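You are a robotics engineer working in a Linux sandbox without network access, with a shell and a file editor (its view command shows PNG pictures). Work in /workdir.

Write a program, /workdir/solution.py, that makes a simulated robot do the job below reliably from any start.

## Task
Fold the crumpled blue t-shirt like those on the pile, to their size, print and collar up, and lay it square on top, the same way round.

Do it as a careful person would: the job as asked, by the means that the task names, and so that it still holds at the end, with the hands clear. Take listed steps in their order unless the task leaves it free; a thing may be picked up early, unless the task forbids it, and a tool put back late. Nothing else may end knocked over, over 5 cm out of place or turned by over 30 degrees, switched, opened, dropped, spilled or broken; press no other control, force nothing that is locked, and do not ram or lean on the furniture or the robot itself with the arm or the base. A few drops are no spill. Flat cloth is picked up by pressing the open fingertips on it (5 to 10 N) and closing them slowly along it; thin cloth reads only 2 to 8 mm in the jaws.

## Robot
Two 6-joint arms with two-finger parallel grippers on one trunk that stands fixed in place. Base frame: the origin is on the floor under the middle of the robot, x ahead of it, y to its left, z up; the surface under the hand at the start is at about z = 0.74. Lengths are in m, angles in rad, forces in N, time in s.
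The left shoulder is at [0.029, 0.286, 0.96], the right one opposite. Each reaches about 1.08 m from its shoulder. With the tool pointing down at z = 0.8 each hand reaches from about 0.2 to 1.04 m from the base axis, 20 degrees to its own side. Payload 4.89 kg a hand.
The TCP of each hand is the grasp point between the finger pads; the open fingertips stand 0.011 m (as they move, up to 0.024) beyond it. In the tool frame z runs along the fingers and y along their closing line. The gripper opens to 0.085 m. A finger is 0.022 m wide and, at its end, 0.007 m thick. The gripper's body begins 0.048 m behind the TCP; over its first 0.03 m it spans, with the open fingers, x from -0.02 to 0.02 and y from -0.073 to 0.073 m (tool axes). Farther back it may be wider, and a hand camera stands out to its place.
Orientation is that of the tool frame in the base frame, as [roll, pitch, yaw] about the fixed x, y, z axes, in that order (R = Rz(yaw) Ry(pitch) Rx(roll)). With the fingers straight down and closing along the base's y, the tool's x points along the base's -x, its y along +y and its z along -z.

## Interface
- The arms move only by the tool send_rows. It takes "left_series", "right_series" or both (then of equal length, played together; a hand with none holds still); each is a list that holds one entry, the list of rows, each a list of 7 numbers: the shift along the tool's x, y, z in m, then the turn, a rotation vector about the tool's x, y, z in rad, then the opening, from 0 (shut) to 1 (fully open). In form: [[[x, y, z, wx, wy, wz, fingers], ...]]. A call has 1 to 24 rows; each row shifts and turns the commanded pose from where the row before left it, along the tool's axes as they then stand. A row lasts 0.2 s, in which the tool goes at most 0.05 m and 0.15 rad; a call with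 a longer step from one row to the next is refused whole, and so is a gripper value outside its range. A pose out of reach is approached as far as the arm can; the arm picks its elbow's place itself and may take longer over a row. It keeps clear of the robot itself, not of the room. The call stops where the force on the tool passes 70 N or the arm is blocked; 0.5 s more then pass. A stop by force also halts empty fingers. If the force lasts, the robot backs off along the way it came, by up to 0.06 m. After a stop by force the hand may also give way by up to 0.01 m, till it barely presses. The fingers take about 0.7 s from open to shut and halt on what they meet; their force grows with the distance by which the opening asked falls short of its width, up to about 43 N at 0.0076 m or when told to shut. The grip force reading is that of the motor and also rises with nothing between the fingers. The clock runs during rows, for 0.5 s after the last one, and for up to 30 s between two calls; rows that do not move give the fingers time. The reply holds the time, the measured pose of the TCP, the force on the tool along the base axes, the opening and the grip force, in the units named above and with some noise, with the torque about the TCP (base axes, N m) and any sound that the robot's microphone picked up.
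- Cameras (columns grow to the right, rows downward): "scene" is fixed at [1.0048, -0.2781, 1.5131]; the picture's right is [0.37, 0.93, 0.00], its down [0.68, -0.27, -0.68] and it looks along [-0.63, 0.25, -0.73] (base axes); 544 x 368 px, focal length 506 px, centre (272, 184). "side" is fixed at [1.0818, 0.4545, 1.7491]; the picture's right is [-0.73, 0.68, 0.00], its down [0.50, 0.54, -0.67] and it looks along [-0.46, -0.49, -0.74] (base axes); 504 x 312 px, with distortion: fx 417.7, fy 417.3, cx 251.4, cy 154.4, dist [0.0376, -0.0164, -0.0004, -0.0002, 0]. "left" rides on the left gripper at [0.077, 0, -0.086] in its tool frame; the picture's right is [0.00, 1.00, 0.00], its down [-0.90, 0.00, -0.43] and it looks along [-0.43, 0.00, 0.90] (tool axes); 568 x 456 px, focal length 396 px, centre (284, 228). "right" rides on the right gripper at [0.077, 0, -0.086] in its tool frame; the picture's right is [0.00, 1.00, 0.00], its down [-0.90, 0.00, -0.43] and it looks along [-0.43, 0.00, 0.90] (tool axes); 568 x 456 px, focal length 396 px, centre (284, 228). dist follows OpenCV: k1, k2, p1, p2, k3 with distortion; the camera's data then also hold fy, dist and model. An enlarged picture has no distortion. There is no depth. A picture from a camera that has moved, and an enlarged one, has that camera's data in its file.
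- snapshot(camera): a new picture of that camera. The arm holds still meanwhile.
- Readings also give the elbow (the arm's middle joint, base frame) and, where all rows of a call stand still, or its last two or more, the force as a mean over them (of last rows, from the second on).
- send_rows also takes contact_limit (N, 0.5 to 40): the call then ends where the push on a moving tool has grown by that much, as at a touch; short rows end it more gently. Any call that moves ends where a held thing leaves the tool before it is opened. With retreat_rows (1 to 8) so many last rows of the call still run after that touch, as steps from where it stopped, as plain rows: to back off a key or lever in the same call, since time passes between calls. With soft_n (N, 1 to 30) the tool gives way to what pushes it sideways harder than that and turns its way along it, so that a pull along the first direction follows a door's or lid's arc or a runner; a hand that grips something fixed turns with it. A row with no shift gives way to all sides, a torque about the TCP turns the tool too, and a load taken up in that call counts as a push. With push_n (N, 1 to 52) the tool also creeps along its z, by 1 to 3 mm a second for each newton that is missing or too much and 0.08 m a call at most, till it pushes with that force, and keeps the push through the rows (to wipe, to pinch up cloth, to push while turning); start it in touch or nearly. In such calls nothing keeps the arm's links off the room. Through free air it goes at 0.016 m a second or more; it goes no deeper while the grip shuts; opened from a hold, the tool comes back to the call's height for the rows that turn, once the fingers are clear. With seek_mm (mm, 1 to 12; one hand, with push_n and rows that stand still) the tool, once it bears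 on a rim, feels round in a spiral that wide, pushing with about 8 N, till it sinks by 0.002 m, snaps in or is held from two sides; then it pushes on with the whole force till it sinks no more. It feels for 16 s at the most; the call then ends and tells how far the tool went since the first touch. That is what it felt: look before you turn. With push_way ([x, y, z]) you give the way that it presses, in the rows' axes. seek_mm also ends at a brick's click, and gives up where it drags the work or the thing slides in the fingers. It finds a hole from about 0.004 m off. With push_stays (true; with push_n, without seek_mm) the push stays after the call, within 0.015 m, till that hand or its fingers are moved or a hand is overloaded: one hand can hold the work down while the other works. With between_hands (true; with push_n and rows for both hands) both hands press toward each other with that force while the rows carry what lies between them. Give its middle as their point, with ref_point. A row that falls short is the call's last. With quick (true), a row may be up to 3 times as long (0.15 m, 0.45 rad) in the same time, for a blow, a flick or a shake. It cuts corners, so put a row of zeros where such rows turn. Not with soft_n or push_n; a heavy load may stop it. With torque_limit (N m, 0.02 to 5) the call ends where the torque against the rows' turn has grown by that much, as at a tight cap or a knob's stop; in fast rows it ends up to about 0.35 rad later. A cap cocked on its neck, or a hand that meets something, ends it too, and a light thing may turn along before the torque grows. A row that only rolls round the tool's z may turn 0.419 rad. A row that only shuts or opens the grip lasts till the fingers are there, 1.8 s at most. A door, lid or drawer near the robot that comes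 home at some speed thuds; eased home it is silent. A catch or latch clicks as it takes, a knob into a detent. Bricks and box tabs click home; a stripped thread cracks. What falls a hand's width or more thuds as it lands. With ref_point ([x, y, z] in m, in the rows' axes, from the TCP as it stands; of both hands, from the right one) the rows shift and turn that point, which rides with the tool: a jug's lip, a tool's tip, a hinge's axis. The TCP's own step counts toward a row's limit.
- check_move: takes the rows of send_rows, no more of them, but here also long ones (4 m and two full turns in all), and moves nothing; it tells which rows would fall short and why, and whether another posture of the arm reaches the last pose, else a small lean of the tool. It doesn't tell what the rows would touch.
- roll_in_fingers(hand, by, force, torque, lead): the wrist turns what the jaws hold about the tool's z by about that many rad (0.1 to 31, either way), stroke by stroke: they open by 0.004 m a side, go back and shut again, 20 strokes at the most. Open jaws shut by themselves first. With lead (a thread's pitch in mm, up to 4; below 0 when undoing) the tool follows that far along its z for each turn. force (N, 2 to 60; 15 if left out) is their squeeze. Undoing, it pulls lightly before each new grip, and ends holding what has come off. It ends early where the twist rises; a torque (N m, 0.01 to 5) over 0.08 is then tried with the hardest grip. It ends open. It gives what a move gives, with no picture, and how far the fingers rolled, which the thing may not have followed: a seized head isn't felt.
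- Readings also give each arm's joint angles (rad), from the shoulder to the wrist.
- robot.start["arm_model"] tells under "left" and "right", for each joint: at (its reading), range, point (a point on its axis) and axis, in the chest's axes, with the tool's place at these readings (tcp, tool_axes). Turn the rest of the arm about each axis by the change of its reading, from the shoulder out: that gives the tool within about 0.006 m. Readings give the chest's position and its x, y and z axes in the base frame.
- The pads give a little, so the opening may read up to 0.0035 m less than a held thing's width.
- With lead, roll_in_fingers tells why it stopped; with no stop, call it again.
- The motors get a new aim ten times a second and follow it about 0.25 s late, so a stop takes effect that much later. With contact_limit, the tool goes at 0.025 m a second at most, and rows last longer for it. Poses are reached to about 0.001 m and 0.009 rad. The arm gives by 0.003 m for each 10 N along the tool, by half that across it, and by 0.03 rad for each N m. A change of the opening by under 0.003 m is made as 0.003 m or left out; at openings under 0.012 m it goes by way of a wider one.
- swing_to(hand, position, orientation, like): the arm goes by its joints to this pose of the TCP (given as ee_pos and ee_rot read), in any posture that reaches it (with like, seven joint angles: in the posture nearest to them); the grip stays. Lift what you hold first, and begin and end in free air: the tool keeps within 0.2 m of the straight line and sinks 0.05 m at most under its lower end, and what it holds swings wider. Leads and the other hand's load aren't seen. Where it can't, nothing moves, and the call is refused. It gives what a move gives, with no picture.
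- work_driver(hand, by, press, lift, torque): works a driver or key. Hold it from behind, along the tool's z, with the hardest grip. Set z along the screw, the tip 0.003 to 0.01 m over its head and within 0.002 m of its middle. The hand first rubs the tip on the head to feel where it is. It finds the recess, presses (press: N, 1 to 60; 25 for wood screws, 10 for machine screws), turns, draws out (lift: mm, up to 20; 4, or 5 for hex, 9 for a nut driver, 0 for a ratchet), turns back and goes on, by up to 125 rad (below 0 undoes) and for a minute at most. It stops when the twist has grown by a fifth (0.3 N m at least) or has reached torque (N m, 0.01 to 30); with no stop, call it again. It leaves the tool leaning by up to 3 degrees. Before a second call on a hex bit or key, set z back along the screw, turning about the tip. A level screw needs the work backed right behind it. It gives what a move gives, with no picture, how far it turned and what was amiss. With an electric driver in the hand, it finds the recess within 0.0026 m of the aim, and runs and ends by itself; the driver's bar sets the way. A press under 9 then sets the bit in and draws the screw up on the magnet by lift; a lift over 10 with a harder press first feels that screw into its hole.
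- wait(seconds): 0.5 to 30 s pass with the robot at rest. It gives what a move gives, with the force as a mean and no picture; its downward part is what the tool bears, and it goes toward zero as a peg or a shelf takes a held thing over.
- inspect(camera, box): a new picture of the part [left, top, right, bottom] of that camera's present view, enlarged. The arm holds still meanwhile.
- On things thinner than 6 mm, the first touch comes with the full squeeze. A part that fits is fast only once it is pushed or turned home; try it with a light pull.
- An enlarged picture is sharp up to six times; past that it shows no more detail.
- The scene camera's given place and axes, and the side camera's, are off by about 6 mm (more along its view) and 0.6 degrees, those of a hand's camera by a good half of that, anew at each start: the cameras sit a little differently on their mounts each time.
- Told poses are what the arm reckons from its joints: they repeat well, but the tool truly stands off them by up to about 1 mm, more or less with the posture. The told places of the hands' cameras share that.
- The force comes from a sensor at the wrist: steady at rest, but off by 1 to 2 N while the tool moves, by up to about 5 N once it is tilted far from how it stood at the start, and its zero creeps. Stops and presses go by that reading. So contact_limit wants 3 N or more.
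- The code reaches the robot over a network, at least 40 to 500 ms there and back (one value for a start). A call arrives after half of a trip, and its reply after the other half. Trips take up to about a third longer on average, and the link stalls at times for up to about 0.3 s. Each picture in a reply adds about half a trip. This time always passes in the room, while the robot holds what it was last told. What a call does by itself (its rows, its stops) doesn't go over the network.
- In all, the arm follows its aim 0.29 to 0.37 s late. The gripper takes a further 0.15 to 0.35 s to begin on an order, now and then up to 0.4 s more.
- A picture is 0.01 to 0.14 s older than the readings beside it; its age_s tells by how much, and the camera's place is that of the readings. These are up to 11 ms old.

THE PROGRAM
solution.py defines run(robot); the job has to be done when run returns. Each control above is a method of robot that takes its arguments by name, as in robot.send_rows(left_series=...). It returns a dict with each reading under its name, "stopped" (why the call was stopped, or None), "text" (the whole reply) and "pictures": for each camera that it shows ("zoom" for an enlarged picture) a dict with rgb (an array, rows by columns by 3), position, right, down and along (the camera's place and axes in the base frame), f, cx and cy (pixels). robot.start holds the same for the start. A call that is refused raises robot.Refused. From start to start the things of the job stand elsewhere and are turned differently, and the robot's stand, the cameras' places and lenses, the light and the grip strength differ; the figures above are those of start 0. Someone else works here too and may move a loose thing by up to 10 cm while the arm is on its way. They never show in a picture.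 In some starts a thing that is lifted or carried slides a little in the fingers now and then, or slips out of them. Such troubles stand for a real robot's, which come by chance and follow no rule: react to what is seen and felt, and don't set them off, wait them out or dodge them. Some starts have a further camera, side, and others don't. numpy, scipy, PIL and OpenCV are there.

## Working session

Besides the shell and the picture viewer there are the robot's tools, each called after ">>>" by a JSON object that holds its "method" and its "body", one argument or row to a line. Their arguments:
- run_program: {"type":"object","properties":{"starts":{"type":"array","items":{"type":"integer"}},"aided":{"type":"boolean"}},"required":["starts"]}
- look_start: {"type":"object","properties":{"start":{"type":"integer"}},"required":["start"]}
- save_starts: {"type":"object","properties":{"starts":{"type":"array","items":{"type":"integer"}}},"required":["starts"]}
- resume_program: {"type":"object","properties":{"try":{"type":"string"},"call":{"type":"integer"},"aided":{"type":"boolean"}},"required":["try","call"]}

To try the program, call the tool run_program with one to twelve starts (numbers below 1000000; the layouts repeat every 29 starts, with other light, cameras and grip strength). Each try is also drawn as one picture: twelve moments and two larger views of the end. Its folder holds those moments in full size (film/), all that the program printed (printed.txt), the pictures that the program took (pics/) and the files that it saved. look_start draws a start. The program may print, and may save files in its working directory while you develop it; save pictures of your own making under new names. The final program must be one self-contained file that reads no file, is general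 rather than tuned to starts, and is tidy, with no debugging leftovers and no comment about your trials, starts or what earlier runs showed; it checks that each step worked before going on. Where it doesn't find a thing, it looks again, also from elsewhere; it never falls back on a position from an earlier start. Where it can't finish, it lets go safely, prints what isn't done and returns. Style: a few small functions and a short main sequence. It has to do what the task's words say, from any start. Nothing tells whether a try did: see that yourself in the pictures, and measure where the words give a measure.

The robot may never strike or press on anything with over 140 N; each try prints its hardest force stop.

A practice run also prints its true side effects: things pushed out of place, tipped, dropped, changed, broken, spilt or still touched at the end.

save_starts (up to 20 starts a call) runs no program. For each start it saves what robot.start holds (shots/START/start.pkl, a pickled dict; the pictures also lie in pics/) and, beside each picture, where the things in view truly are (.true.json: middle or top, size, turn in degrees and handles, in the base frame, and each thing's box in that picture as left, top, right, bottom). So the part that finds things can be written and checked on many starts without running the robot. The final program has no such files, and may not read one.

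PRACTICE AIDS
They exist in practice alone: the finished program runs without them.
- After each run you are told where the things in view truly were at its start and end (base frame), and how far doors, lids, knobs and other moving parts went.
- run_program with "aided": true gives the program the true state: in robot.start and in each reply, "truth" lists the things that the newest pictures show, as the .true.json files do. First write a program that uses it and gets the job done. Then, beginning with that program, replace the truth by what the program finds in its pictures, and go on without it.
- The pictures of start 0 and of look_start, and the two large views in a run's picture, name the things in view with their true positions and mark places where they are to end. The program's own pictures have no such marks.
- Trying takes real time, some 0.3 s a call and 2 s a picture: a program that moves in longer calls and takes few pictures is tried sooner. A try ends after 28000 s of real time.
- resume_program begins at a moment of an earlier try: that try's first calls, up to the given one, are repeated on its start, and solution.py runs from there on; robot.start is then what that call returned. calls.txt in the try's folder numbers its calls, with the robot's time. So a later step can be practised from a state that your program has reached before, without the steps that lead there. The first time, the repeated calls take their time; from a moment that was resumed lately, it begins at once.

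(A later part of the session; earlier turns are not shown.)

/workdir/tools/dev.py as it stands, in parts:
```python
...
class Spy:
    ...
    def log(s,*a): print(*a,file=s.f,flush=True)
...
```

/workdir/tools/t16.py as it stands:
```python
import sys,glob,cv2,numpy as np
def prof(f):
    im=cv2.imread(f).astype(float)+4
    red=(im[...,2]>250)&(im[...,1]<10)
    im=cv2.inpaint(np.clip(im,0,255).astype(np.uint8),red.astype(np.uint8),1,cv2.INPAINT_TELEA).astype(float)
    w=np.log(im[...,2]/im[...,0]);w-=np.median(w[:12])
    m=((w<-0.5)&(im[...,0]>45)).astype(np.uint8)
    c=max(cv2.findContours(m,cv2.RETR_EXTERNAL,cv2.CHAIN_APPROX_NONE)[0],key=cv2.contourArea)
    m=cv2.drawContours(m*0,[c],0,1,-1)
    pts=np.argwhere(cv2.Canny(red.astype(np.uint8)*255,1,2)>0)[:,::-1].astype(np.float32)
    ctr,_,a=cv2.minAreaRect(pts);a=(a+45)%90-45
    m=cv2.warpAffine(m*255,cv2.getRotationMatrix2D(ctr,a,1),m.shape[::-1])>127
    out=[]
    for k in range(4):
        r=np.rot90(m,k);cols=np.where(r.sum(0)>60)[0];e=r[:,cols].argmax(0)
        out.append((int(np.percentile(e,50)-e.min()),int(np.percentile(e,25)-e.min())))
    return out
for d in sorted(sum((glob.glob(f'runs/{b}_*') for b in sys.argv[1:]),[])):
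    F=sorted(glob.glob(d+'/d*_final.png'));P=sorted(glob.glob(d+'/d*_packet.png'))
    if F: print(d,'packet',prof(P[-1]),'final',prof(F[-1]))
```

View /workdir/view/a.png

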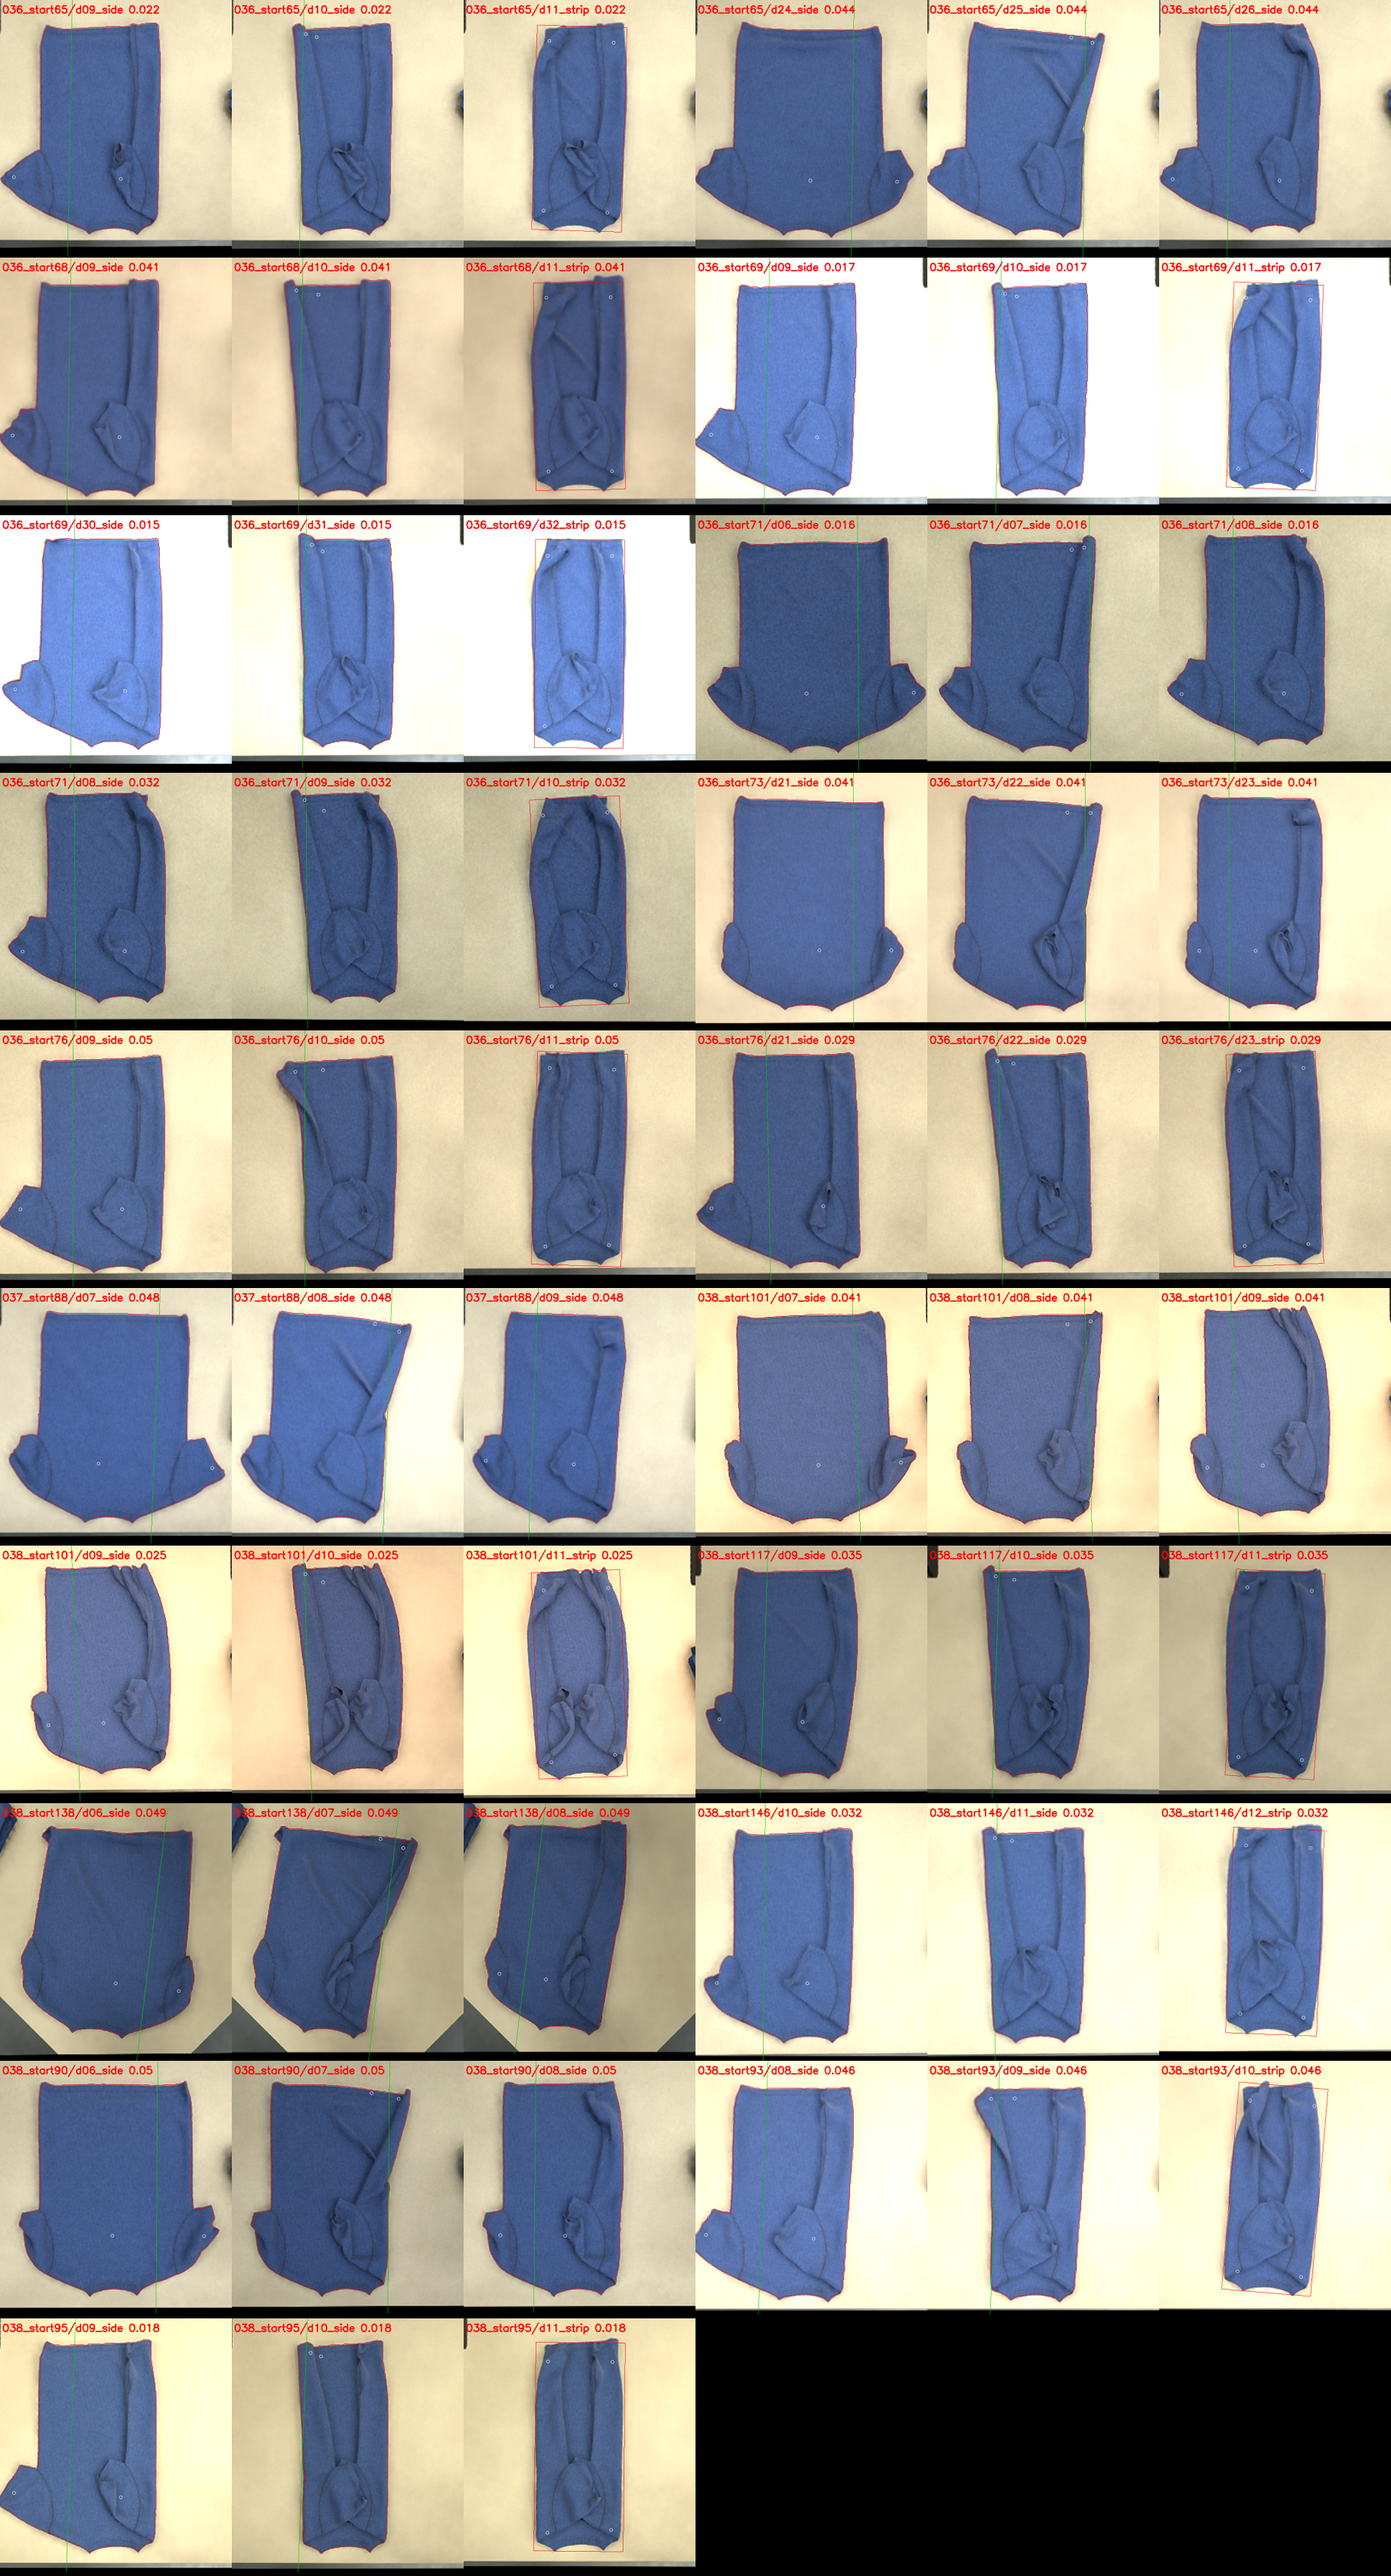

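```bash
cd /workdir; cat > tools/t22.py <<'E'
import sys;A=sys.argv[1:];sys.argv=sys.argv[:1]
exec(open('tools/t16.py').read())
def prof2(f):
    im=cv2.imread(f).astype(float)+4
    red=(im[...,2]>250)&(im[...,1]<10)
    im=cv2.inpaint(np.clip(im,0,255).astype(np.uint8),red.astype(np.uint8),1,cv2.INPAINT_TELEA).astype(float)
    w=np.log(im[...,2]/im[...,0]);w-=np.median(w[:12])
    m=((w<-0.5)&(im[...,0]>45)).astype(np.uint8)
    c=max(cv2.findContours(m,cv2.RETR_EXTERNAL,cv2.CHAIN_APPROX_NONE)[0],key=cv2.contourArea)
    m=cv2.drawContours(m*0,[c],0,1,-1)
    pts=np.argwhere(red)[:,::-1].astype(np.float32)
    ctr,_,a=cv2.minAreaRect(pts);a=(a+45)%90-45
    M=cv2.getRotationMatrix2D(ctr,a,1)
    m=cv2.warpAffine(m*255,M,m.shape[::-1])>127
    out=[]
    for k in range(4):
        r=np.rot90(m,k);cols=np.where(r.sum(0)>60)[0];e=r[:,cols].argmax(0)
        out.append((int(np.percentile(e,50)-e.min()),int(np.percentile(e,25)-e.min())))
    return out,cv2.warpAffine(cv2.imread(f),M,m.shape[::-1])
ims=[]
for d in sorted(sum((glob.glob(f'runs/{b}_*') for b in A),[])):
    F=sorted(glob.glob(d+'/d*.png'))
    for p,f in zip(F,F[1:]):
        if 'packet' in p and 'final' in f:
            o,im=prof2(f);print(f[5:],'packet',prof2(p)[0][0],'final',o)
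            im=cv2.resize(im[40:360,50:350],(270,288));cv2.putText(im,f[5:-10].replace('start','')+' %d,%d'%o[0],(3,14),0,0.5,(0,0,255),1);ims.append(im)
while len(ims)%7: ims.append(ims[0]*0)
cv2.imwrite('view/a.png',np.vstack([np.hstack(ims[i:i+7]) for i in range(0,len(ims),7)]))
E
python tools/t22.py 037 038 044
```

```text
037_start78/d15_final.png packet (20, 11) final [(11, 8), (3, 2), (7, 4), (4, 2)]
037_start79/d15_final.png packet (8, 4) final [(12, 6), (4, 2), (9, 6), (3, 2)]
037_start81/d15_final.png packet (12, 10) final [(14, 10), (8, 3), (10, 6), (2, 1)]
037_start82/d15_final.png packet (11, 5) final [(15, 13), (8, 6), (9, 3), (6, 1)]
037_start83/d14_final.png packet (11, 6) final [(12, 9), (3, 2), (9, 5), (7, 5)]
037_start84/d15_final.png packet (11, 8) final [(9, 8), (5, 2), (16, 7), (10, 6)]
037_start85/d15_final.png packet (15, 12) final [(8, 6), (4, 3), (7, 4), (2, 1)]
037_start86/d14_final.png packet (7, 4) final [(11, 9), (4, 2), (10, 5), (1, 1)]
037_start87/d15_final.png packet (9, 6) final [(11, 7), (10, 5), (9, 6), (4, 2)]
037_start88/d16_final.png packet (19, 14) final [(5, 2), (12, 10), (6, 5), (14, 8)]
037_start89/d15_final.png packet (10, 6) final [(5, 3), (2, 0), (17, 7), (6, 2)]
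038_start117/d28_final.png packet (12, 6) final [(7, 4), (5, 3), (9, 4), (2, 2)]
038_start124/d16_final.png packet (12, 10) final [(11, 4), (5, 3), (8, 4), (5, 3)]
038_start130/d15_final.png packet (12, 5) final [(11, 5), (3, 2), (5, 3), (2, 1)]
038_start146/d17_final.png packet (18, 10) final [(17, 12), (5, 3), (5, 3), (7, 4)]
038_start90/d14_final.png packet (7, 5) final [(21, 17), (3, 1), (17, 8), (5, 4)]
038_start92/d16_final.png packet (11, 8) final [(11, 8), (10, 5), (11, 6), (4, 2)]
038_start93/d15_final.png packet (11, 6) final [(14, 13), (3, 2), (12, 7), (6, 1)]
038_start95/d16_final.png packet (12, 9) final [(20, 15), (3, 1), (7, 6), (4, 2)]
044_start147/d14_final.png packet (7, 4) final [(14, 8), (10, 5), (10, 5), (5, 1)]
044_start147/d31_final.png packet (6, 4) final [(6, 4), (6, 2), (22, 8), (3, 2)]
044_start148/d15_final.png packet (13, 8) final [(14, 11), (3, 2), (21, 12), (12, 10)]
044_start148/d43_final.png packet (5, 4) final [(11, 8), (3, 2), (20, 10), (9, 5)]
044_start149/d37_final.png packet (16, 11) final [(17, 10), (4, 3), (7, 4), (5, 3)]
044_start150/d16_final.png packet (8, 7) final [(8, 3), (8, 3), (13, 7), (12, 6)]
044_start150/d33_final.png packet (6, 2) final [(7, 4), (9, 4), (15, 8), (9, 3)]
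044_start151/d16_final.png packet (7, 4) final [(11, 5), (4, 3), (20, 7), (11, 6)]
044_start151/d46_final.png packet (16, 10) final [(20, 11), (5, 3), (18, 13), (5, 3)]
044_start153/d16_final.png packet (14, 7) final [(19, 13), (8, 6), (9, 4), (10, 4)]
044_start153/d49_final.png packet (13, 11) final [(9, 5), (9, 8), (7, 2), (2, 1)]
044_start154/d30_final.png packet (11, 8) final [(16, 7), (4, 3), (28, 15), (5, 1)]
044_start155/d36_final.png packet (9, 6) final [(15, 7), (6, 4), (25, 8), (4, 1)]
044_start156/d43_final.png packet (14, 10) final [(7, 7), (12, 5), (9, 6), (7, 5)]
044_start159/d39_final.png packet (10, 7) final [(17, 12), (11, 7), (19, 8), (4, 1)]
```

View /workdir/view/a.png

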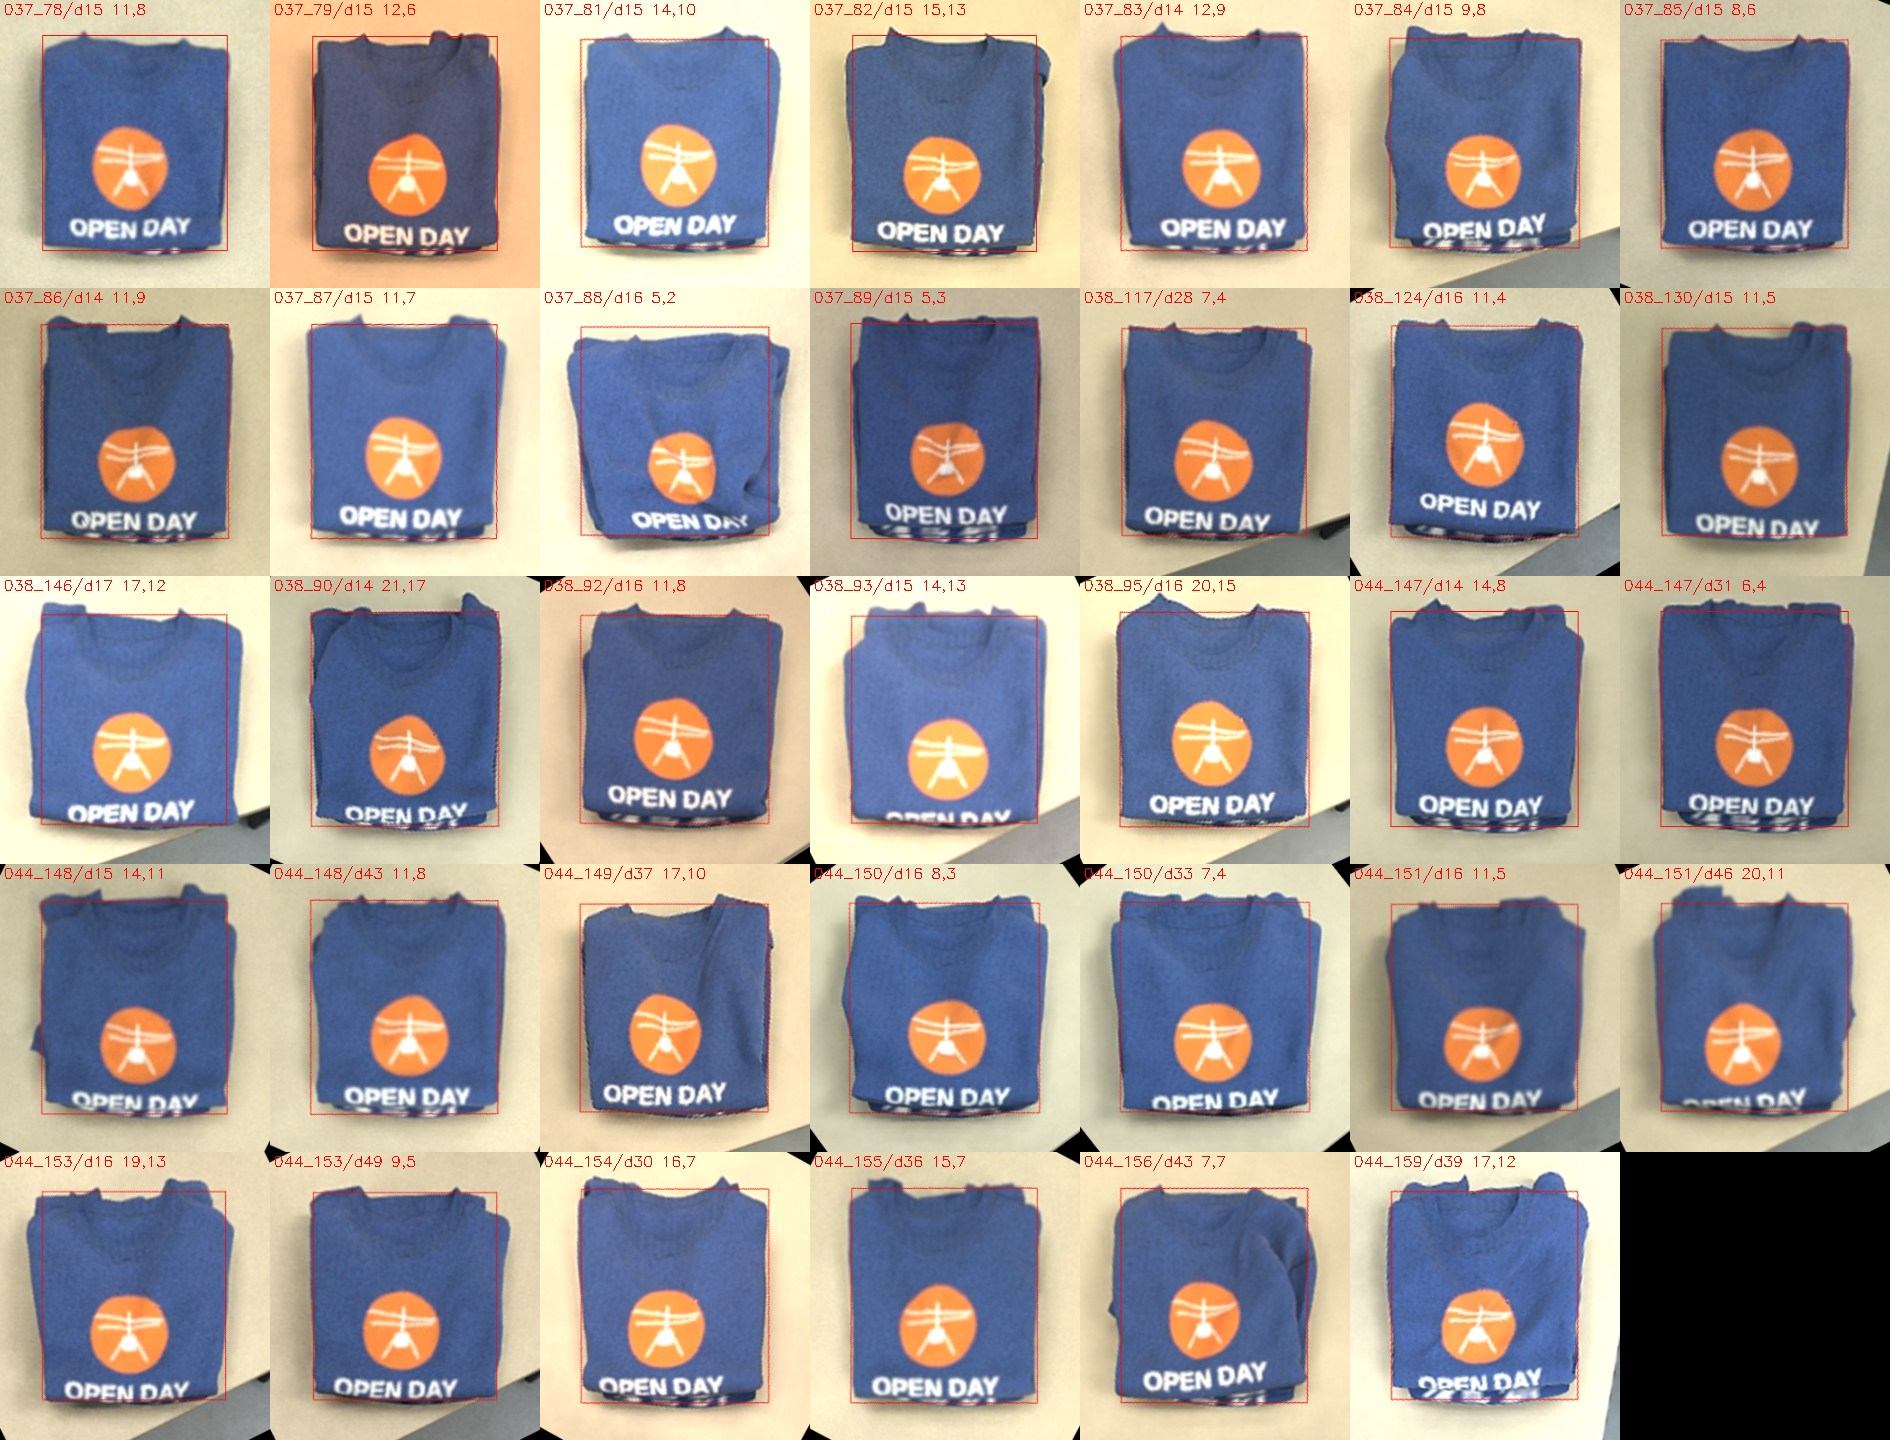

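```bash
cd /workdir; diff <(grep -n "ends = {h: strip\|fold + 0.0\|tug\|end = crease" src/main_037.py | cut -d: -f2-) <(grep -n "ends = {h: strip\|fold + 0.0\|tug\|end = crease" src/main.py| cut -d: -f2-); ls runs/044_start150/pics | head -8; cat runs/044_start150/pics/$(ls runs/044_start150/pics | grep json | head -1); grep -n snapshot runs/044_start150/log.txt | head -5; cat tools/t17.py | head -30
```

```text
4c4
<     end = crease.at(along, SIDE[hand] * 0.008 - across)
---
>     end = crease.at(along - 0.015, SIDE[hand] * 0.008 - across)
6c6
<     ends = {h: strip.at(0.004 - along, SIDE[h] * 0.075) for h in HANDS}
---
>     ends = {h: strip.at(0.002 - along, SIDE[h] * 0.075) for h in HANDS}
000_left.json
000_left.png
000_right.json
000_right.png
000_scene.json
000_scene.png
000_side.json
000_side.png
{"position": [0.5391, 0.3561, 1.1108], "right": [0.001, 1.0, -0.0011], "down": [0.9023, -0.0004, 0.4311], "along": [0.4311, -0.0014, -0.9023], "f": 396.0, "cx": 284.0, "cy": 228.0, "age_s": 0.041}3:#2 t=None real=1/2 snapshot  {'camera': 'left'}  
5:#3 t=None real=1/3 snapshot  {'camera': 'right'}  
8:#5 t=None real=1/6 snapshot  {'camera': 'right'}  
11:#7 t=None real=1/8 snapshot  {'camera': 'right'}  
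16:#9 t=None real=1/11 snapshot  {'camera': 'left'}  
import sys,glob,cv2,numpy as np
ims=[]
for kind in ('triangle','hem','flat'):
    im=np.full((720,720,3),255,np.uint8)
    for d in sorted(glob.glob('runs/03[67]_*')):
        F=sorted(glob.glob(d+f'/d0[3-7]_{kind}.png'))
        for f in F[:1]:
            a=cv2.imread(f);red=(a[...,2]==255)&(a[...,1]==0)&(a[...,0]==0);im[red]=np.random.randint(0,200,3)
    for k in range(-3,4):
        cv2.line(im,(360+100*k,0),(360+100*k,720),(200,200,200));cv2.line(im,(0,360+100*k),(720,360+100*k),(200,200,200))
    ims.append(im)
cv2.imwrite('view/a.png',cv2.resize(np.hstack(ims),None,fx=0.8,fy=0.8,interpolation=cv2.INTER_AREA))
```

```bash
cd /workdir && wc -l src/main.py && sed -n 1,420p src/main.py
```

```text
1011 src/main.py
"""Fold the crumpled t-shirt like those on the pile and lay it on top of them."""
from collections import namedtuple
from contextlib import suppress
from dataclasses import dataclass, replace

import cv2
import numpy as np
from scipy.spatial.transform import Rotation

HANDS = ("left", "right")
OTHER = {"left": "right", "right": "left"}
SIDE = {"left": 1, "right": -1}
TABLE = 0.74
OPEN = 0.085    # the fingers' widest gap
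BITE = 0.028    # so much of a cloth's edge goes between the fingers
TIP = 0.024     # from the TCP to the shut fingertips
REACH = 1.04    # from a shoulder, for a hand that carries the folded shirt
ATTEMPTS = 12
FOLDED_AREA, OPEN_AREA = 0.07, 0.125    # a folded shirt covers less, a spread one more
CELL = 0.002    # of the maps seen from above
GRID = np.stack(np.meshgrid(np.arange(0.1, 1.4, CELL), np.arange(-1.1, 1.1, CELL), indexing="ij"), -1)

# Half the outline of a flat t-shirt about its middle: toward the hem, toward the side.
HALF_SHIRT = np.array([(-0.24, 0.06), (-0.195, 0.15), (-0.13, 0.26), (-0.045, 0.215),
                       (-0.05, 0.172), (0.09, 0.172), (0.23, 0.172)])
SHIRT = np.vstack([HALF_SHIRT, HALF_SHIRT[::-1] * (1, -1)])
# Points on the room that the shirt takes up while it is laid flat, and while it still lies doubled.
FLAT_ROOM = np.vstack([SHIRT, SHIRT / 2, SHIRT * (1, 0), SHIRT * (-0.9, 0.9), (-0.26, 0.08), (-0.26, -0.08)])
DOUBLED_ROOM = np.array([(along, side * across) for side in (1, -1)
                         for along, across in ((-0.2, 0.28), (-0.14, 0.3), (-0.04, 0.26), (0.06, 0.24))])

Aim = namedtuple("Aim", "xy z yaw gap tilt", defaults=(None, None, 0))
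Pick = namedtuple("Pick", "xy out")    # a spot to pinch, and the way from it to the cloth's edge
View = namedtuple("View", "cloth logo table")
Packet = namedtuple("Packet", "frame length width top logo")


class Setback(Exception):
    """A step did not work."""


class Missed(Setback):
    """The fingers shut on nothing."""


class Short(Setback):
    """A hand did not get to its aim."""


class Stopped(Setback):
    """The robot ended a move early."""


def require(condition, trouble, kind=Setback):
    if not condition:
        raise kind(trouble)


def norm(vector):
    return np.linalg.norm(vector, axis=-1)


class Frame:
    """An origin on the table with an axis u, and v to the left of it."""

    def __init__(self, origin, axis):
        self.origin, self.u = np.asarray(origin, float), axis / norm(axis)
        self.v = np.array([-self.u[1], self.u[0]])
        self.yaw = np.arctan2(self.u[1], self.u[0])

    def at(self, along, across):
        return self.origin + np.multiply.outer(along, self.u) + np.multiply.outer(across, self.v)

    def local(self, points):
        return (points - self.origin) @ self.u, (points - self.origin) @ self.v


@dataclass
class Desk:
    top: np.ndarray            # the map of the table
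    pile: Packet
    site: Frame = None         # where the shirt is to lie flat
    berth: np.ndarray = None   # where the pile is to stand meanwhile
    home: np.ndarray = None    # where the pile was first slid from


# ---------------------------------------------------------------- moving

class Arms:
    """Moves the fingertips of both hands; a tool points down and leans outward only to reach."""

    def __init__(self, robot):
        self.robot, self.state = robot, robot.start
        chest = np.array(robot.start["chest position"])
        self.shoulder = {h: chest + robot.start["arm_model"][h]["point"][0] for h in HANDS}
        self.gap = {h: OPEN for h in HANDS}
        self.aim_error = {h: np.zeros(2) for h in HANDS}    # of the hand's camera: ahead, to the left
        self.bounds = -0.4, 0.4    # of y for an idle hand; walls may stand close beyond the table's ends

    def reach(self, hand, xy):
        return norm(xy - self.shoulder[hand][:2])

    def pose(self, hand):
        return np.array(self.state[hand + "_ee_pos"]), Rotation.from_euler("xyz", self.state[hand + "_ee_rot"])

    def place(self, hand):
        """Where the fingertips are."""
        position, turn = self.pose(hand)
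        fingers = turn.apply([0, 0, 1])
        tip = position + TIP * fingers - [0, 0, 0.011 * norm(fingers[:2])]
        _, _, z, w = (turn * Rotation.from_rotvec([0, np.pi, 0])).as_quat()
        return Aim(tip[:2], tip[2], 2 * np.arctan(z / w), self.gap[hand])

    def holds(self, hand):
        return self.gap[hand] == 0 and self.state[hand + "_finger_gap"] > 0.001

    def tool_pose(self, hand, xy, z, yaw, tilt):
        """The pose that puts the fingertips there, with the least lean that the arm needs for it."""
        out = (xy - self.shoulder[hand][:2]) / self.reach(hand, xy)
        lean = np.linspace(0, 1.1, 221)
        wrist_out = np.sqrt(max(self.reach(hand, xy) ** 2 - 0.127 ** 2, 0)) - 0.267 * np.sin(lean) - 0.1 * np.cos(lean)
        wrist_z = z + 0.267 * np.cos(lean) - 0.1 * np.sin(lean)
        wrist = np.hypot(wrist_out, wrist_z - self.shoulder[hand][2])
        lean = lean[np.argmin(np.maximum(wrist, 0.8) + (wrist_z < TABLE + 0.135))]
        turn = Rotation.from_rotvec([lean * out[1], -lean * out[0], 0]) * Rotation.from_euler("xyz", [tilt, np.pi, yaw])
        return np.array([*xy, z + 0.011 * np.sin(lean)]) - turn.apply([0, 0, TIP]), turn

    def path(self, hands, stops, speed):
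        """Poses and gaps of the hands, about a row apart, on straight lines through the stops."""
        here = {h: np.hstack(self.place(h)) for h in hands}
        path = [{h: (*self.pose(h), self.gap[h]) for h in hands}]
        for stop in stops:
            there = dict(here)
            for h, (xy, z, yaw, gap, tilt) in stop.items():
                out = xy - self.shoulder[h][:2]
                there[h] = np.array([*xy, z, np.arctan2(out[1], out[0]) if yaw is None else yaw,
                                     here[h][4] if gap is None else gap, tilt])
            count = max(max(norm(there[h][:3] - here[h][:3]) / (0.2 * speed), abs(there[h][3] - here[h][3]) / 0.13)
                        for h in hands)
            for share in np.linspace(0, 1, int(count) + 2)[1:]:
                between = {h: here[h] + share * (there[h] - here[h]) for h in hands}
                path.append({h: (*self.tool_pose(h, p[:2], p[2], p[3], p[5]), p[4]) for h, p in between.items()})
            here = there
        return path

    def move(self, *stops, speed=0.22, rest=0):
        """Goes through the stops (hand: Aim), then stands still for so many rows."""
        hands = [h for h in HANDS if any(h in stop for stop in stops)]
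        path = self.path(hands, stops, speed)
        rows = [row for a, b in zip(path, path[1:] + path[-1:] * rest) for row in rows_between(a, b)]
        rows += rows[-1:] * (rest - 1)
        for first in range(0, len(rows), 24):
            part = rows[first:first + 24]
            self.send({h: [row[h][0] for row in part] for h in hands})
            for h in hands:
                require(norm(self.pose(h)[0] - part[-1][h][1]) < 0.025, f"the {h} hand fell short", Short)

    def grip(self, hands, gap, rest=0, **options):
        self.send({h: [[0] * 6 + [self.gap[h] / OPEN]] * rest + [[0] * 6 + [gap / OPEN]] for h in hands}, **options)

    def send(self, rows, **options):
        try:
            self.state = self.robot.send_rows(**{h + "_series": [r] for h, r in rows.items()}, **options)
        except self.robot.Refused as refusal:
            raise Setback(str(refusal))
        self.gap.update({h: r[-1][6] * OPEN for h, r in rows.items()})
        require(not self.state["stopped"], self.state["stopped"], Stopped)

    def parked(self, hand, y=0.0):
        """The aim for an idle hand, out of the way of one that works at that y."""
        y = SIDE[hand] * np.clip(SIDE[hand] * y + 0.58, 0.35, 0.85)
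        return Aim(np.array([0.45, np.clip(y, *self.bounds)]), 1.05)

    def travel(self, first, *stops):
        """As move, but an idle hand makes way, and low hands first go straight up."""
        first = {**{OTHER[h]: self.parked(OTHER[h], aim.xy[1]) for h, aim in first.items() if self.gap[OTHER[h]]}, **first}
        low = {h: self.place(h) for h in first if self.place(h).z < TABLE + 0.09}
        rise = [{h: p._replace(z=p.z + 0.06) for h, p in low.items()}] if low else []
        self.move(*rise, first, *stops)


def rows_between(start, end):
    """Rows (hand: the row and the position it leads to) that keep within a row's limits."""
    shift = {h: end[h][0] - start[h][0] for h in start}
    turn = {h: (start[h][1].inv() * end[h][1]).as_rotvec() for h in start}
    count = 1 + int(max(max(norm(shift[h]) / 0.0495, norm(turn[h]) / 0.148) for h in start))
    for i in range(count):
        row = {}
        for h, (position, rotation, _) in start.items():
            axes = rotation * Rotation.from_rotvec(turn[h] * i / count)
            numbers = [*axes.inv().apply(shift[h] / count), *turn[h] / count, np.clip(end[h][2] / OPEN, 0, 1)]
            row[h] = [float(n) for n in numbers], position + shift[h] * (i + 1) / count
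        yield row


# ---------------------------------------------------------------- seeing

def see(picture, height=TABLE + 0.004):
    """Maps of what the picture shows, taken to lie at that height. Colours count against the table's."""
    rgb = cv2.GaussianBlur(picture["rgb"].astype(np.float32), (0, 0), 0.8) + 4
    warmth = np.log(rgb[..., 0] / rgb[..., 2])
    warmth -= np.percentile(warmth[(rgb.max(2) > 40) & (warmth < 0.75)], 85)
    light = rgb[..., 2] / np.median(rgb[..., 2][abs(warmth) < 0.05])
    ray = np.dstack([GRID, np.full(GRID.shape[:2], height)]) - picture["position"]
    depth = np.maximum(ray @ picture["along"], 1e-3)
    column = (picture["cx"] + picture["f"] * (ray @ picture["right"]) / depth).astype(np.float32)
    row = (picture["cy"] + picture["f"] * (ray @ picture["down"]) / depth).astype(np.float32)
    warmth, light = (cv2.remap(image, column, row, cv2.INTER_LINEAR) for image in (warmth, light))
    DEV['ortho'] = cv2.remap(picture["rgb"], column, row, cv2.INTER_LINEAR)  #dev
    blue = morph((warmth < -0.55) & (light > 0.2), cv2.MORPH_OPEN, 0.002)
    white = (warmth < -0.2) & (light > 0.85) & morph(blue, cv2.MORPH_DILATE, 0.016)
    logo = morph((warmth > 0.4) & (light > 0.1), cv2.MORPH_CLOSE, 0.012)
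    table = morph((abs(warmth) < 0.11) & (light > 0.4), cv2.MORPH_OPEN, 0.02)
    return View(morph(blue | white | logo, cv2.MORPH_CLOSE, 0.004), logo, table)


def morph(mask, operation, radius):
    size = 2 * round(radius / CELL) + 1
    return cv2.morphologyEx(mask.astype(np.uint8), operation, cv2.getStructuringElement(cv2.MORPH_ELLIPSE, (size, size))) > 0


def outlines(mask):
    """The outlines of a map's patches, largest first."""
    found, _ = cv2.findContours(mask.astype(np.uint8), cv2.RETR_EXTERNAL, cv2.CHAIN_APPROX_NONE)
    return sorted((GRID[c[:, 0, 1], c[:, 0, 0]] for c in found), key=area, reverse=True)


def area(outline):
    return cv2.contourArea(outline.astype(np.float32))


def cells(points):
    return np.round((points - GRID[0, 0]) / CELL).astype(np.int32)


def lookup(grid, points):
    index = cells(points).clip(0, np.array(grid.shape) - 1)
    return grid[index[..., 0], index[..., 1]]


def filled(outline):
    return cv2.fillPoly(np.zeros(GRID.shape[:2], np.uint8), [cells(outline)[:, ::-1]], 1) > 0


def box(points, toward):
    """The least rectangle round the points: its frame, with u as near that direction as may be, length and width."""
    middle, _, angle = cv2.minAreaRect(points.astype(np.float32))
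    angles = np.radians(angle + 90 * np.arange(4))
    axes = np.column_stack([np.cos(angles), np.sin(angles)])
    frame = Frame(middle, axes[np.argmax(axes @ toward)])
    return frame, *np.ptp(frame.local(points), axis=1)


def covered(pile, margin):
    along, across = pile.frame.local(GRID)
    return (abs(along) < pile.length / 2 + margin) & (abs(across) < pile.width / 2 + margin)


def find_packets(view, top):
    """Folded shirts in view. The logo lies nearer the fold than the collar, so u points to the collar."""
    patches = outlines(morph(filled_all(view.cloth), cv2.MORPH_OPEN, 0.04))
    for logo in outlines(view.logo):
        middle, radius = cv2.minEnclosingCircle(logo.astype(np.float32))
        if radius < 0.03 or area(logo) < 0.65 * np.pi * radius ** 2:
            continue
        middle = GRID[filled(logo)].mean(0)
        for patch in patches:
            frame, length, width = box(patch, GRID[filled(patch)].mean(0) - middle)
            if lookup(filled(patch), middle) and max(length, width) < 0.33 and area(patch) > 0.75 * length * width:
                along, across = frame.local(GRID[view.cloth & morph(filled(patch), cv2.MORPH_DILATE, 0.02)])
                along = along[abs(across) < width / 3]
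                yield Packet(Frame(frame.at((along.min() + along.max()) / 2, 0), frame.u), np.ptp(along), width, top, middle)


def filled_all(mask):
    return np.any([filled(outline) for outline in outlines(mask)[:4]] + [mask], axis=0)


def picture_of(arms, hand, xy, z=1.27, yaw=0.0):
    """A picture of that spot from above, or from as near as the arm gets."""
    aim = Aim(xy, z, yaw, OPEN)
    for _ in range(12):
        position, turn = arms.tool_pose(hand, aim.xy, z, yaw, 0)
        eye, look = position + turn.apply([0.077, 0, -0.086]), turn.apply([-0.36, 0, 1])
        aim = aim._replace(xy=aim.xy + 0.25 * (xy - eye[:2] - look[:2] * (TABLE - eye[2]) / look[2]))
    with suppress(Short):
        arms.travel({hand: aim})
    picture = arms.robot.snapshot(camera=hand)["pictures"][hand]
    error = Rotation.from_rotvec([0, 0, yaw]).apply([*arms.aim_error[hand], 0])
    return {**picture, "position": picture["position"] - error}


def nearer(arms, xy):
    return min(HANDS, key=lambda hand: arms.reach(hand, xy))


def measure_pile(arms, pile):
    """Two pictures from above give the pile's height, then its outline at that height."""
    hand = nearer(arms, pile.frame.origin)
    pictures, logos = [], []
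    for across in (0.06, -0.06):
        pictures.append(picture_of(arms, hand, pile.frame.at(0, across), 1.12, pile.frame.yaw))
        found = packet_near(pictures[-1], pile)
        logos.append(found.logo)
    slopes = [(p["position"][:2] - logo) / (p["position"][2] - pile.top) for p, logo in zip(pictures, logos)]
    parallax = slopes[0] - slopes[1]
    pile = pile._replace(top=pile.top + (logos[1] - logos[0]) @ parallax / (parallax @ parallax))
    a, b = (packet_near(picture, pile) for picture in pictures)
    pile = Packet(Frame((a.frame.origin + b.frame.origin) / 2, a.frame.u + b.frame.u),
                  (a.length + b.length) / 2, (a.width + b.width) / 2, pile.top, (a.logo + b.logo) / 2)
    note('pile', pile.frame.origin, np.degrees(pile.frame.yaw), pile.length, pile.width, pile.top, pile.frame.local(pile.logo))  #dev
    show('pile', pile.frame.origin, [corners_of(*pile[:3])], half=0.2)  #dev
    return pile


def packet_near(picture, pile):
    found = [p for p in find_packets(see(picture, pile.top), pile.top) if norm(p.frame.origin - pile.frame.origin) < 0.16]
    require(found, "the pile is not where it was")
    return found[0]


def survey(arms, known):
    """Finds the table, the pile and the loose shirt's outline; a shirt that is nowhere else lies on the known pile."""
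    table = cloth = np.zeros(GRID.shape[:2], bool)
    packets = [known.pile] if known else []
    for x, y in ((0.42, 0.3), (0.3, 0.25), (0.55, 0.2), (0.45, 0.38)):
        arms.travel({h: Aim(np.array([x, SIDE[h] * y]), 1.34, 0.0, OPEN) for h in HANDS})
        for hand in HANDS:
            picture = arms.robot.snapshot(camera=hand)["pictures"][hand]
            view = see(picture)
            for patch in outlines(view.table)[:1]:
                table = table | filled(patch)
            cloth = cloth | view.cloth
            packets += find_packets(see(picture, TABLE + 0.04), TABLE + 0.04)
        if packets and table.any():
            top = filled(cv2.convexHull(GRID[table].astype(np.float32))[:, 0])
            arms.bounds = GRID[top][:, 1].min(), GRID[top][:, 1].max()
            pile = known.pile if known else max(packets, key=lambda p: min(p.length, p.width))
            loose = outlines(cloth & top & ~covered(pile, 0.05))
            if loose and area(loose[0]) > 0.015:
                with suppress(Setback):
                    pile = measure_pile(arms, pile)
                return Desk(top, pile, *plan_site(arms, top, pile), known and known.home), loose[0]
    require(known, "the shirt and the pile were not both found")
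    return known, None


def room(free, spots, shape):
    """How clear of the bounds of the free map a shape's points stay at each of those spots."""
    clearance = cv2.distanceTransform(np.pad(free, 1).astype(np.uint8), cv2.DIST_L2, 5)[1:-1, 1:-1] * CELL
    return lookup(clearance, spots[:, None] + shape).min(1)


def pile_spots(pile, free, step):
    """Spots within the free map that the pile may be slid to, its own among them, and how far it slides to each."""
    along, across = step * np.mgrid[-round(0.4 / step):0.4 / step, -round(0.4 / step):0.4 / step].reshape(2, -1)
    spots, ways = pile.frame.at(along, across), abs(along) + abs(across)
    edge = pile.frame.at(*np.mgrid[-1:2, -1:2].reshape(2, -1) * [[pile.length / 2], [pile.width / 2]]) - pile.frame.origin
    fits = (room(free, spots, edge) >= 0.005) | (ways == 0)
    return spots[fits], ways[fits]


def plan_site(arms, top, pile):
    """A site for the flat shirt that needs little stretch of the arms, and a berth for the pile clear of it.

    The pile is to leave its place only where the shirt would else lie at the limit of reach."""
    spots = GRID[230:400:5, 350:-350:5].reshape(-1, 2)
    strain = np.max([arms.reach(h, spots + (0.22, SIDE[h] * 0.06)) for h in HANDS], 0)
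    cramp = np.maximum(0.37 - np.min([arms.reach(h, spots + (-0.245, SIDE[h] * 0.075)) for h in HANDS], 0), 0)
    cost = strain + 3 * np.maximum(strain - 0.92, 0) + 9 * np.maximum(strain - 1.02, 0) + 9 * cramp
    on_table = room(top, spots, FLAT_ROOM)
    spots, cost, on_table = (values[(on_table >= 0.02) & (strain < 1.1)] for values in (spots, cost, on_table))
    plans = []
    for berth, way in zip(*pile_spots(pile, morph(top, cv2.MORPH_ERODE, 0.015), 0.04)):
        along, across = Frame(berth, pile.frame.u).local(spots[:, None] + FLAT_ROOM)
        off_pile = np.hypot(np.maximum(abs(along) - pile.length / 2, 0), np.maximum(abs(across) - pile.width / 2, 0))
        clear = np.minimum(on_table, off_pile.min(1) - 0.023)
        total = cost - 2 * np.minimum(clear, 0.06) + (way > 0) * (0.4 + 0.5 * way)
        if np.any(clear >= 0.02) and (way == 0 or arms.reach(nearer(arms, berth), berth) < 0.88):
            best = np.argmin(total + 99 * (clear < 0.02))
            plans.append((total[best], spots[best], berth))
    require(plans, "there is no room to spread the shirt")
    _, site, berth = min(plans, key=lambda plan: plan[0])
    note('site', site, max(arms.reach(h, site + (0.22, SIDE[h] * 0.06)) for h in HANDS), 'berth', pile.frame.local(berth), berth)  #dev
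    return Frame(site, np.array([1, 0])), berth


def plan_aside(desk):
    """The place nearest the site with room for the doubled shirt, which is wider, and for the hands that lay it."""
    spots = desk.site.at(*np.mgrid[0:0.1:11j, -0.1:0.1:21j].reshape(2, -1))
    plans = []
    for yaw in (0, 0.78, -0.78):
        axes = Frame((0, 0), np.array([np.cos(yaw), np.sin(yaw)]))
        clear = np.minimum(room(desk.top & ~covered(desk.pile, 0.02), spots, axes.at(*DOUBLED_ROOM.T)),
                           room(desk.top, spots, axes.at(0.23, np.array([0.3, -0.3]))))
        cost = norm(spots - desk.site.origin) - 6 * np.minimum(clear, 0.025) + 0.03 * abs(yaw)
        plans.append((cost.min(), Frame(spots[np.argmin(cost)], axes.u)))
    return min(plans, key=lambda plan: plan[0])[1]


def find_shirt(arms, desk, xy=None, turn=0):
    """The outline of the shirt near that spot, and whether its print shows."""
    xy = desk.site.origin if xy is None else xy
    for _ in range(3):
        view = see(picture_of(arms, nearer(arms, xy), xy, yaw=desk.site.yaw + turn))
        patches = outlines(view.cloth & desk.top & ~covered(desk.pile, 0.012))
        require(patches and area(patches[0]) > 0.01, "the shirt is not in view")
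        middle = (patches[0].min(0) + patches[0].max(0)) / 2
        if norm(middle - xy) < 0.15:
            break
        xy = middle
    return patches[0], (view.logo & filled(patches[0])).sum() * CELL ** 2 > 0.0042


def calibrate(arms, desk):
    """The flat shirt seems to shift as the camera turns; that tells how far off the camera's aim is."""
    hand = nearer(arms, desk.site.origin)
    turn = -SIDE[hand]
    turned, straight = (complex(*GRID[filled(find_shirt(arms, desk, turn=t)[0])].mean(0)) for t in (turn, 0))
    error = (turned - straight) / (np.exp(1j * turn) - 1) / np.exp(1j * desk.site.yaw)
```

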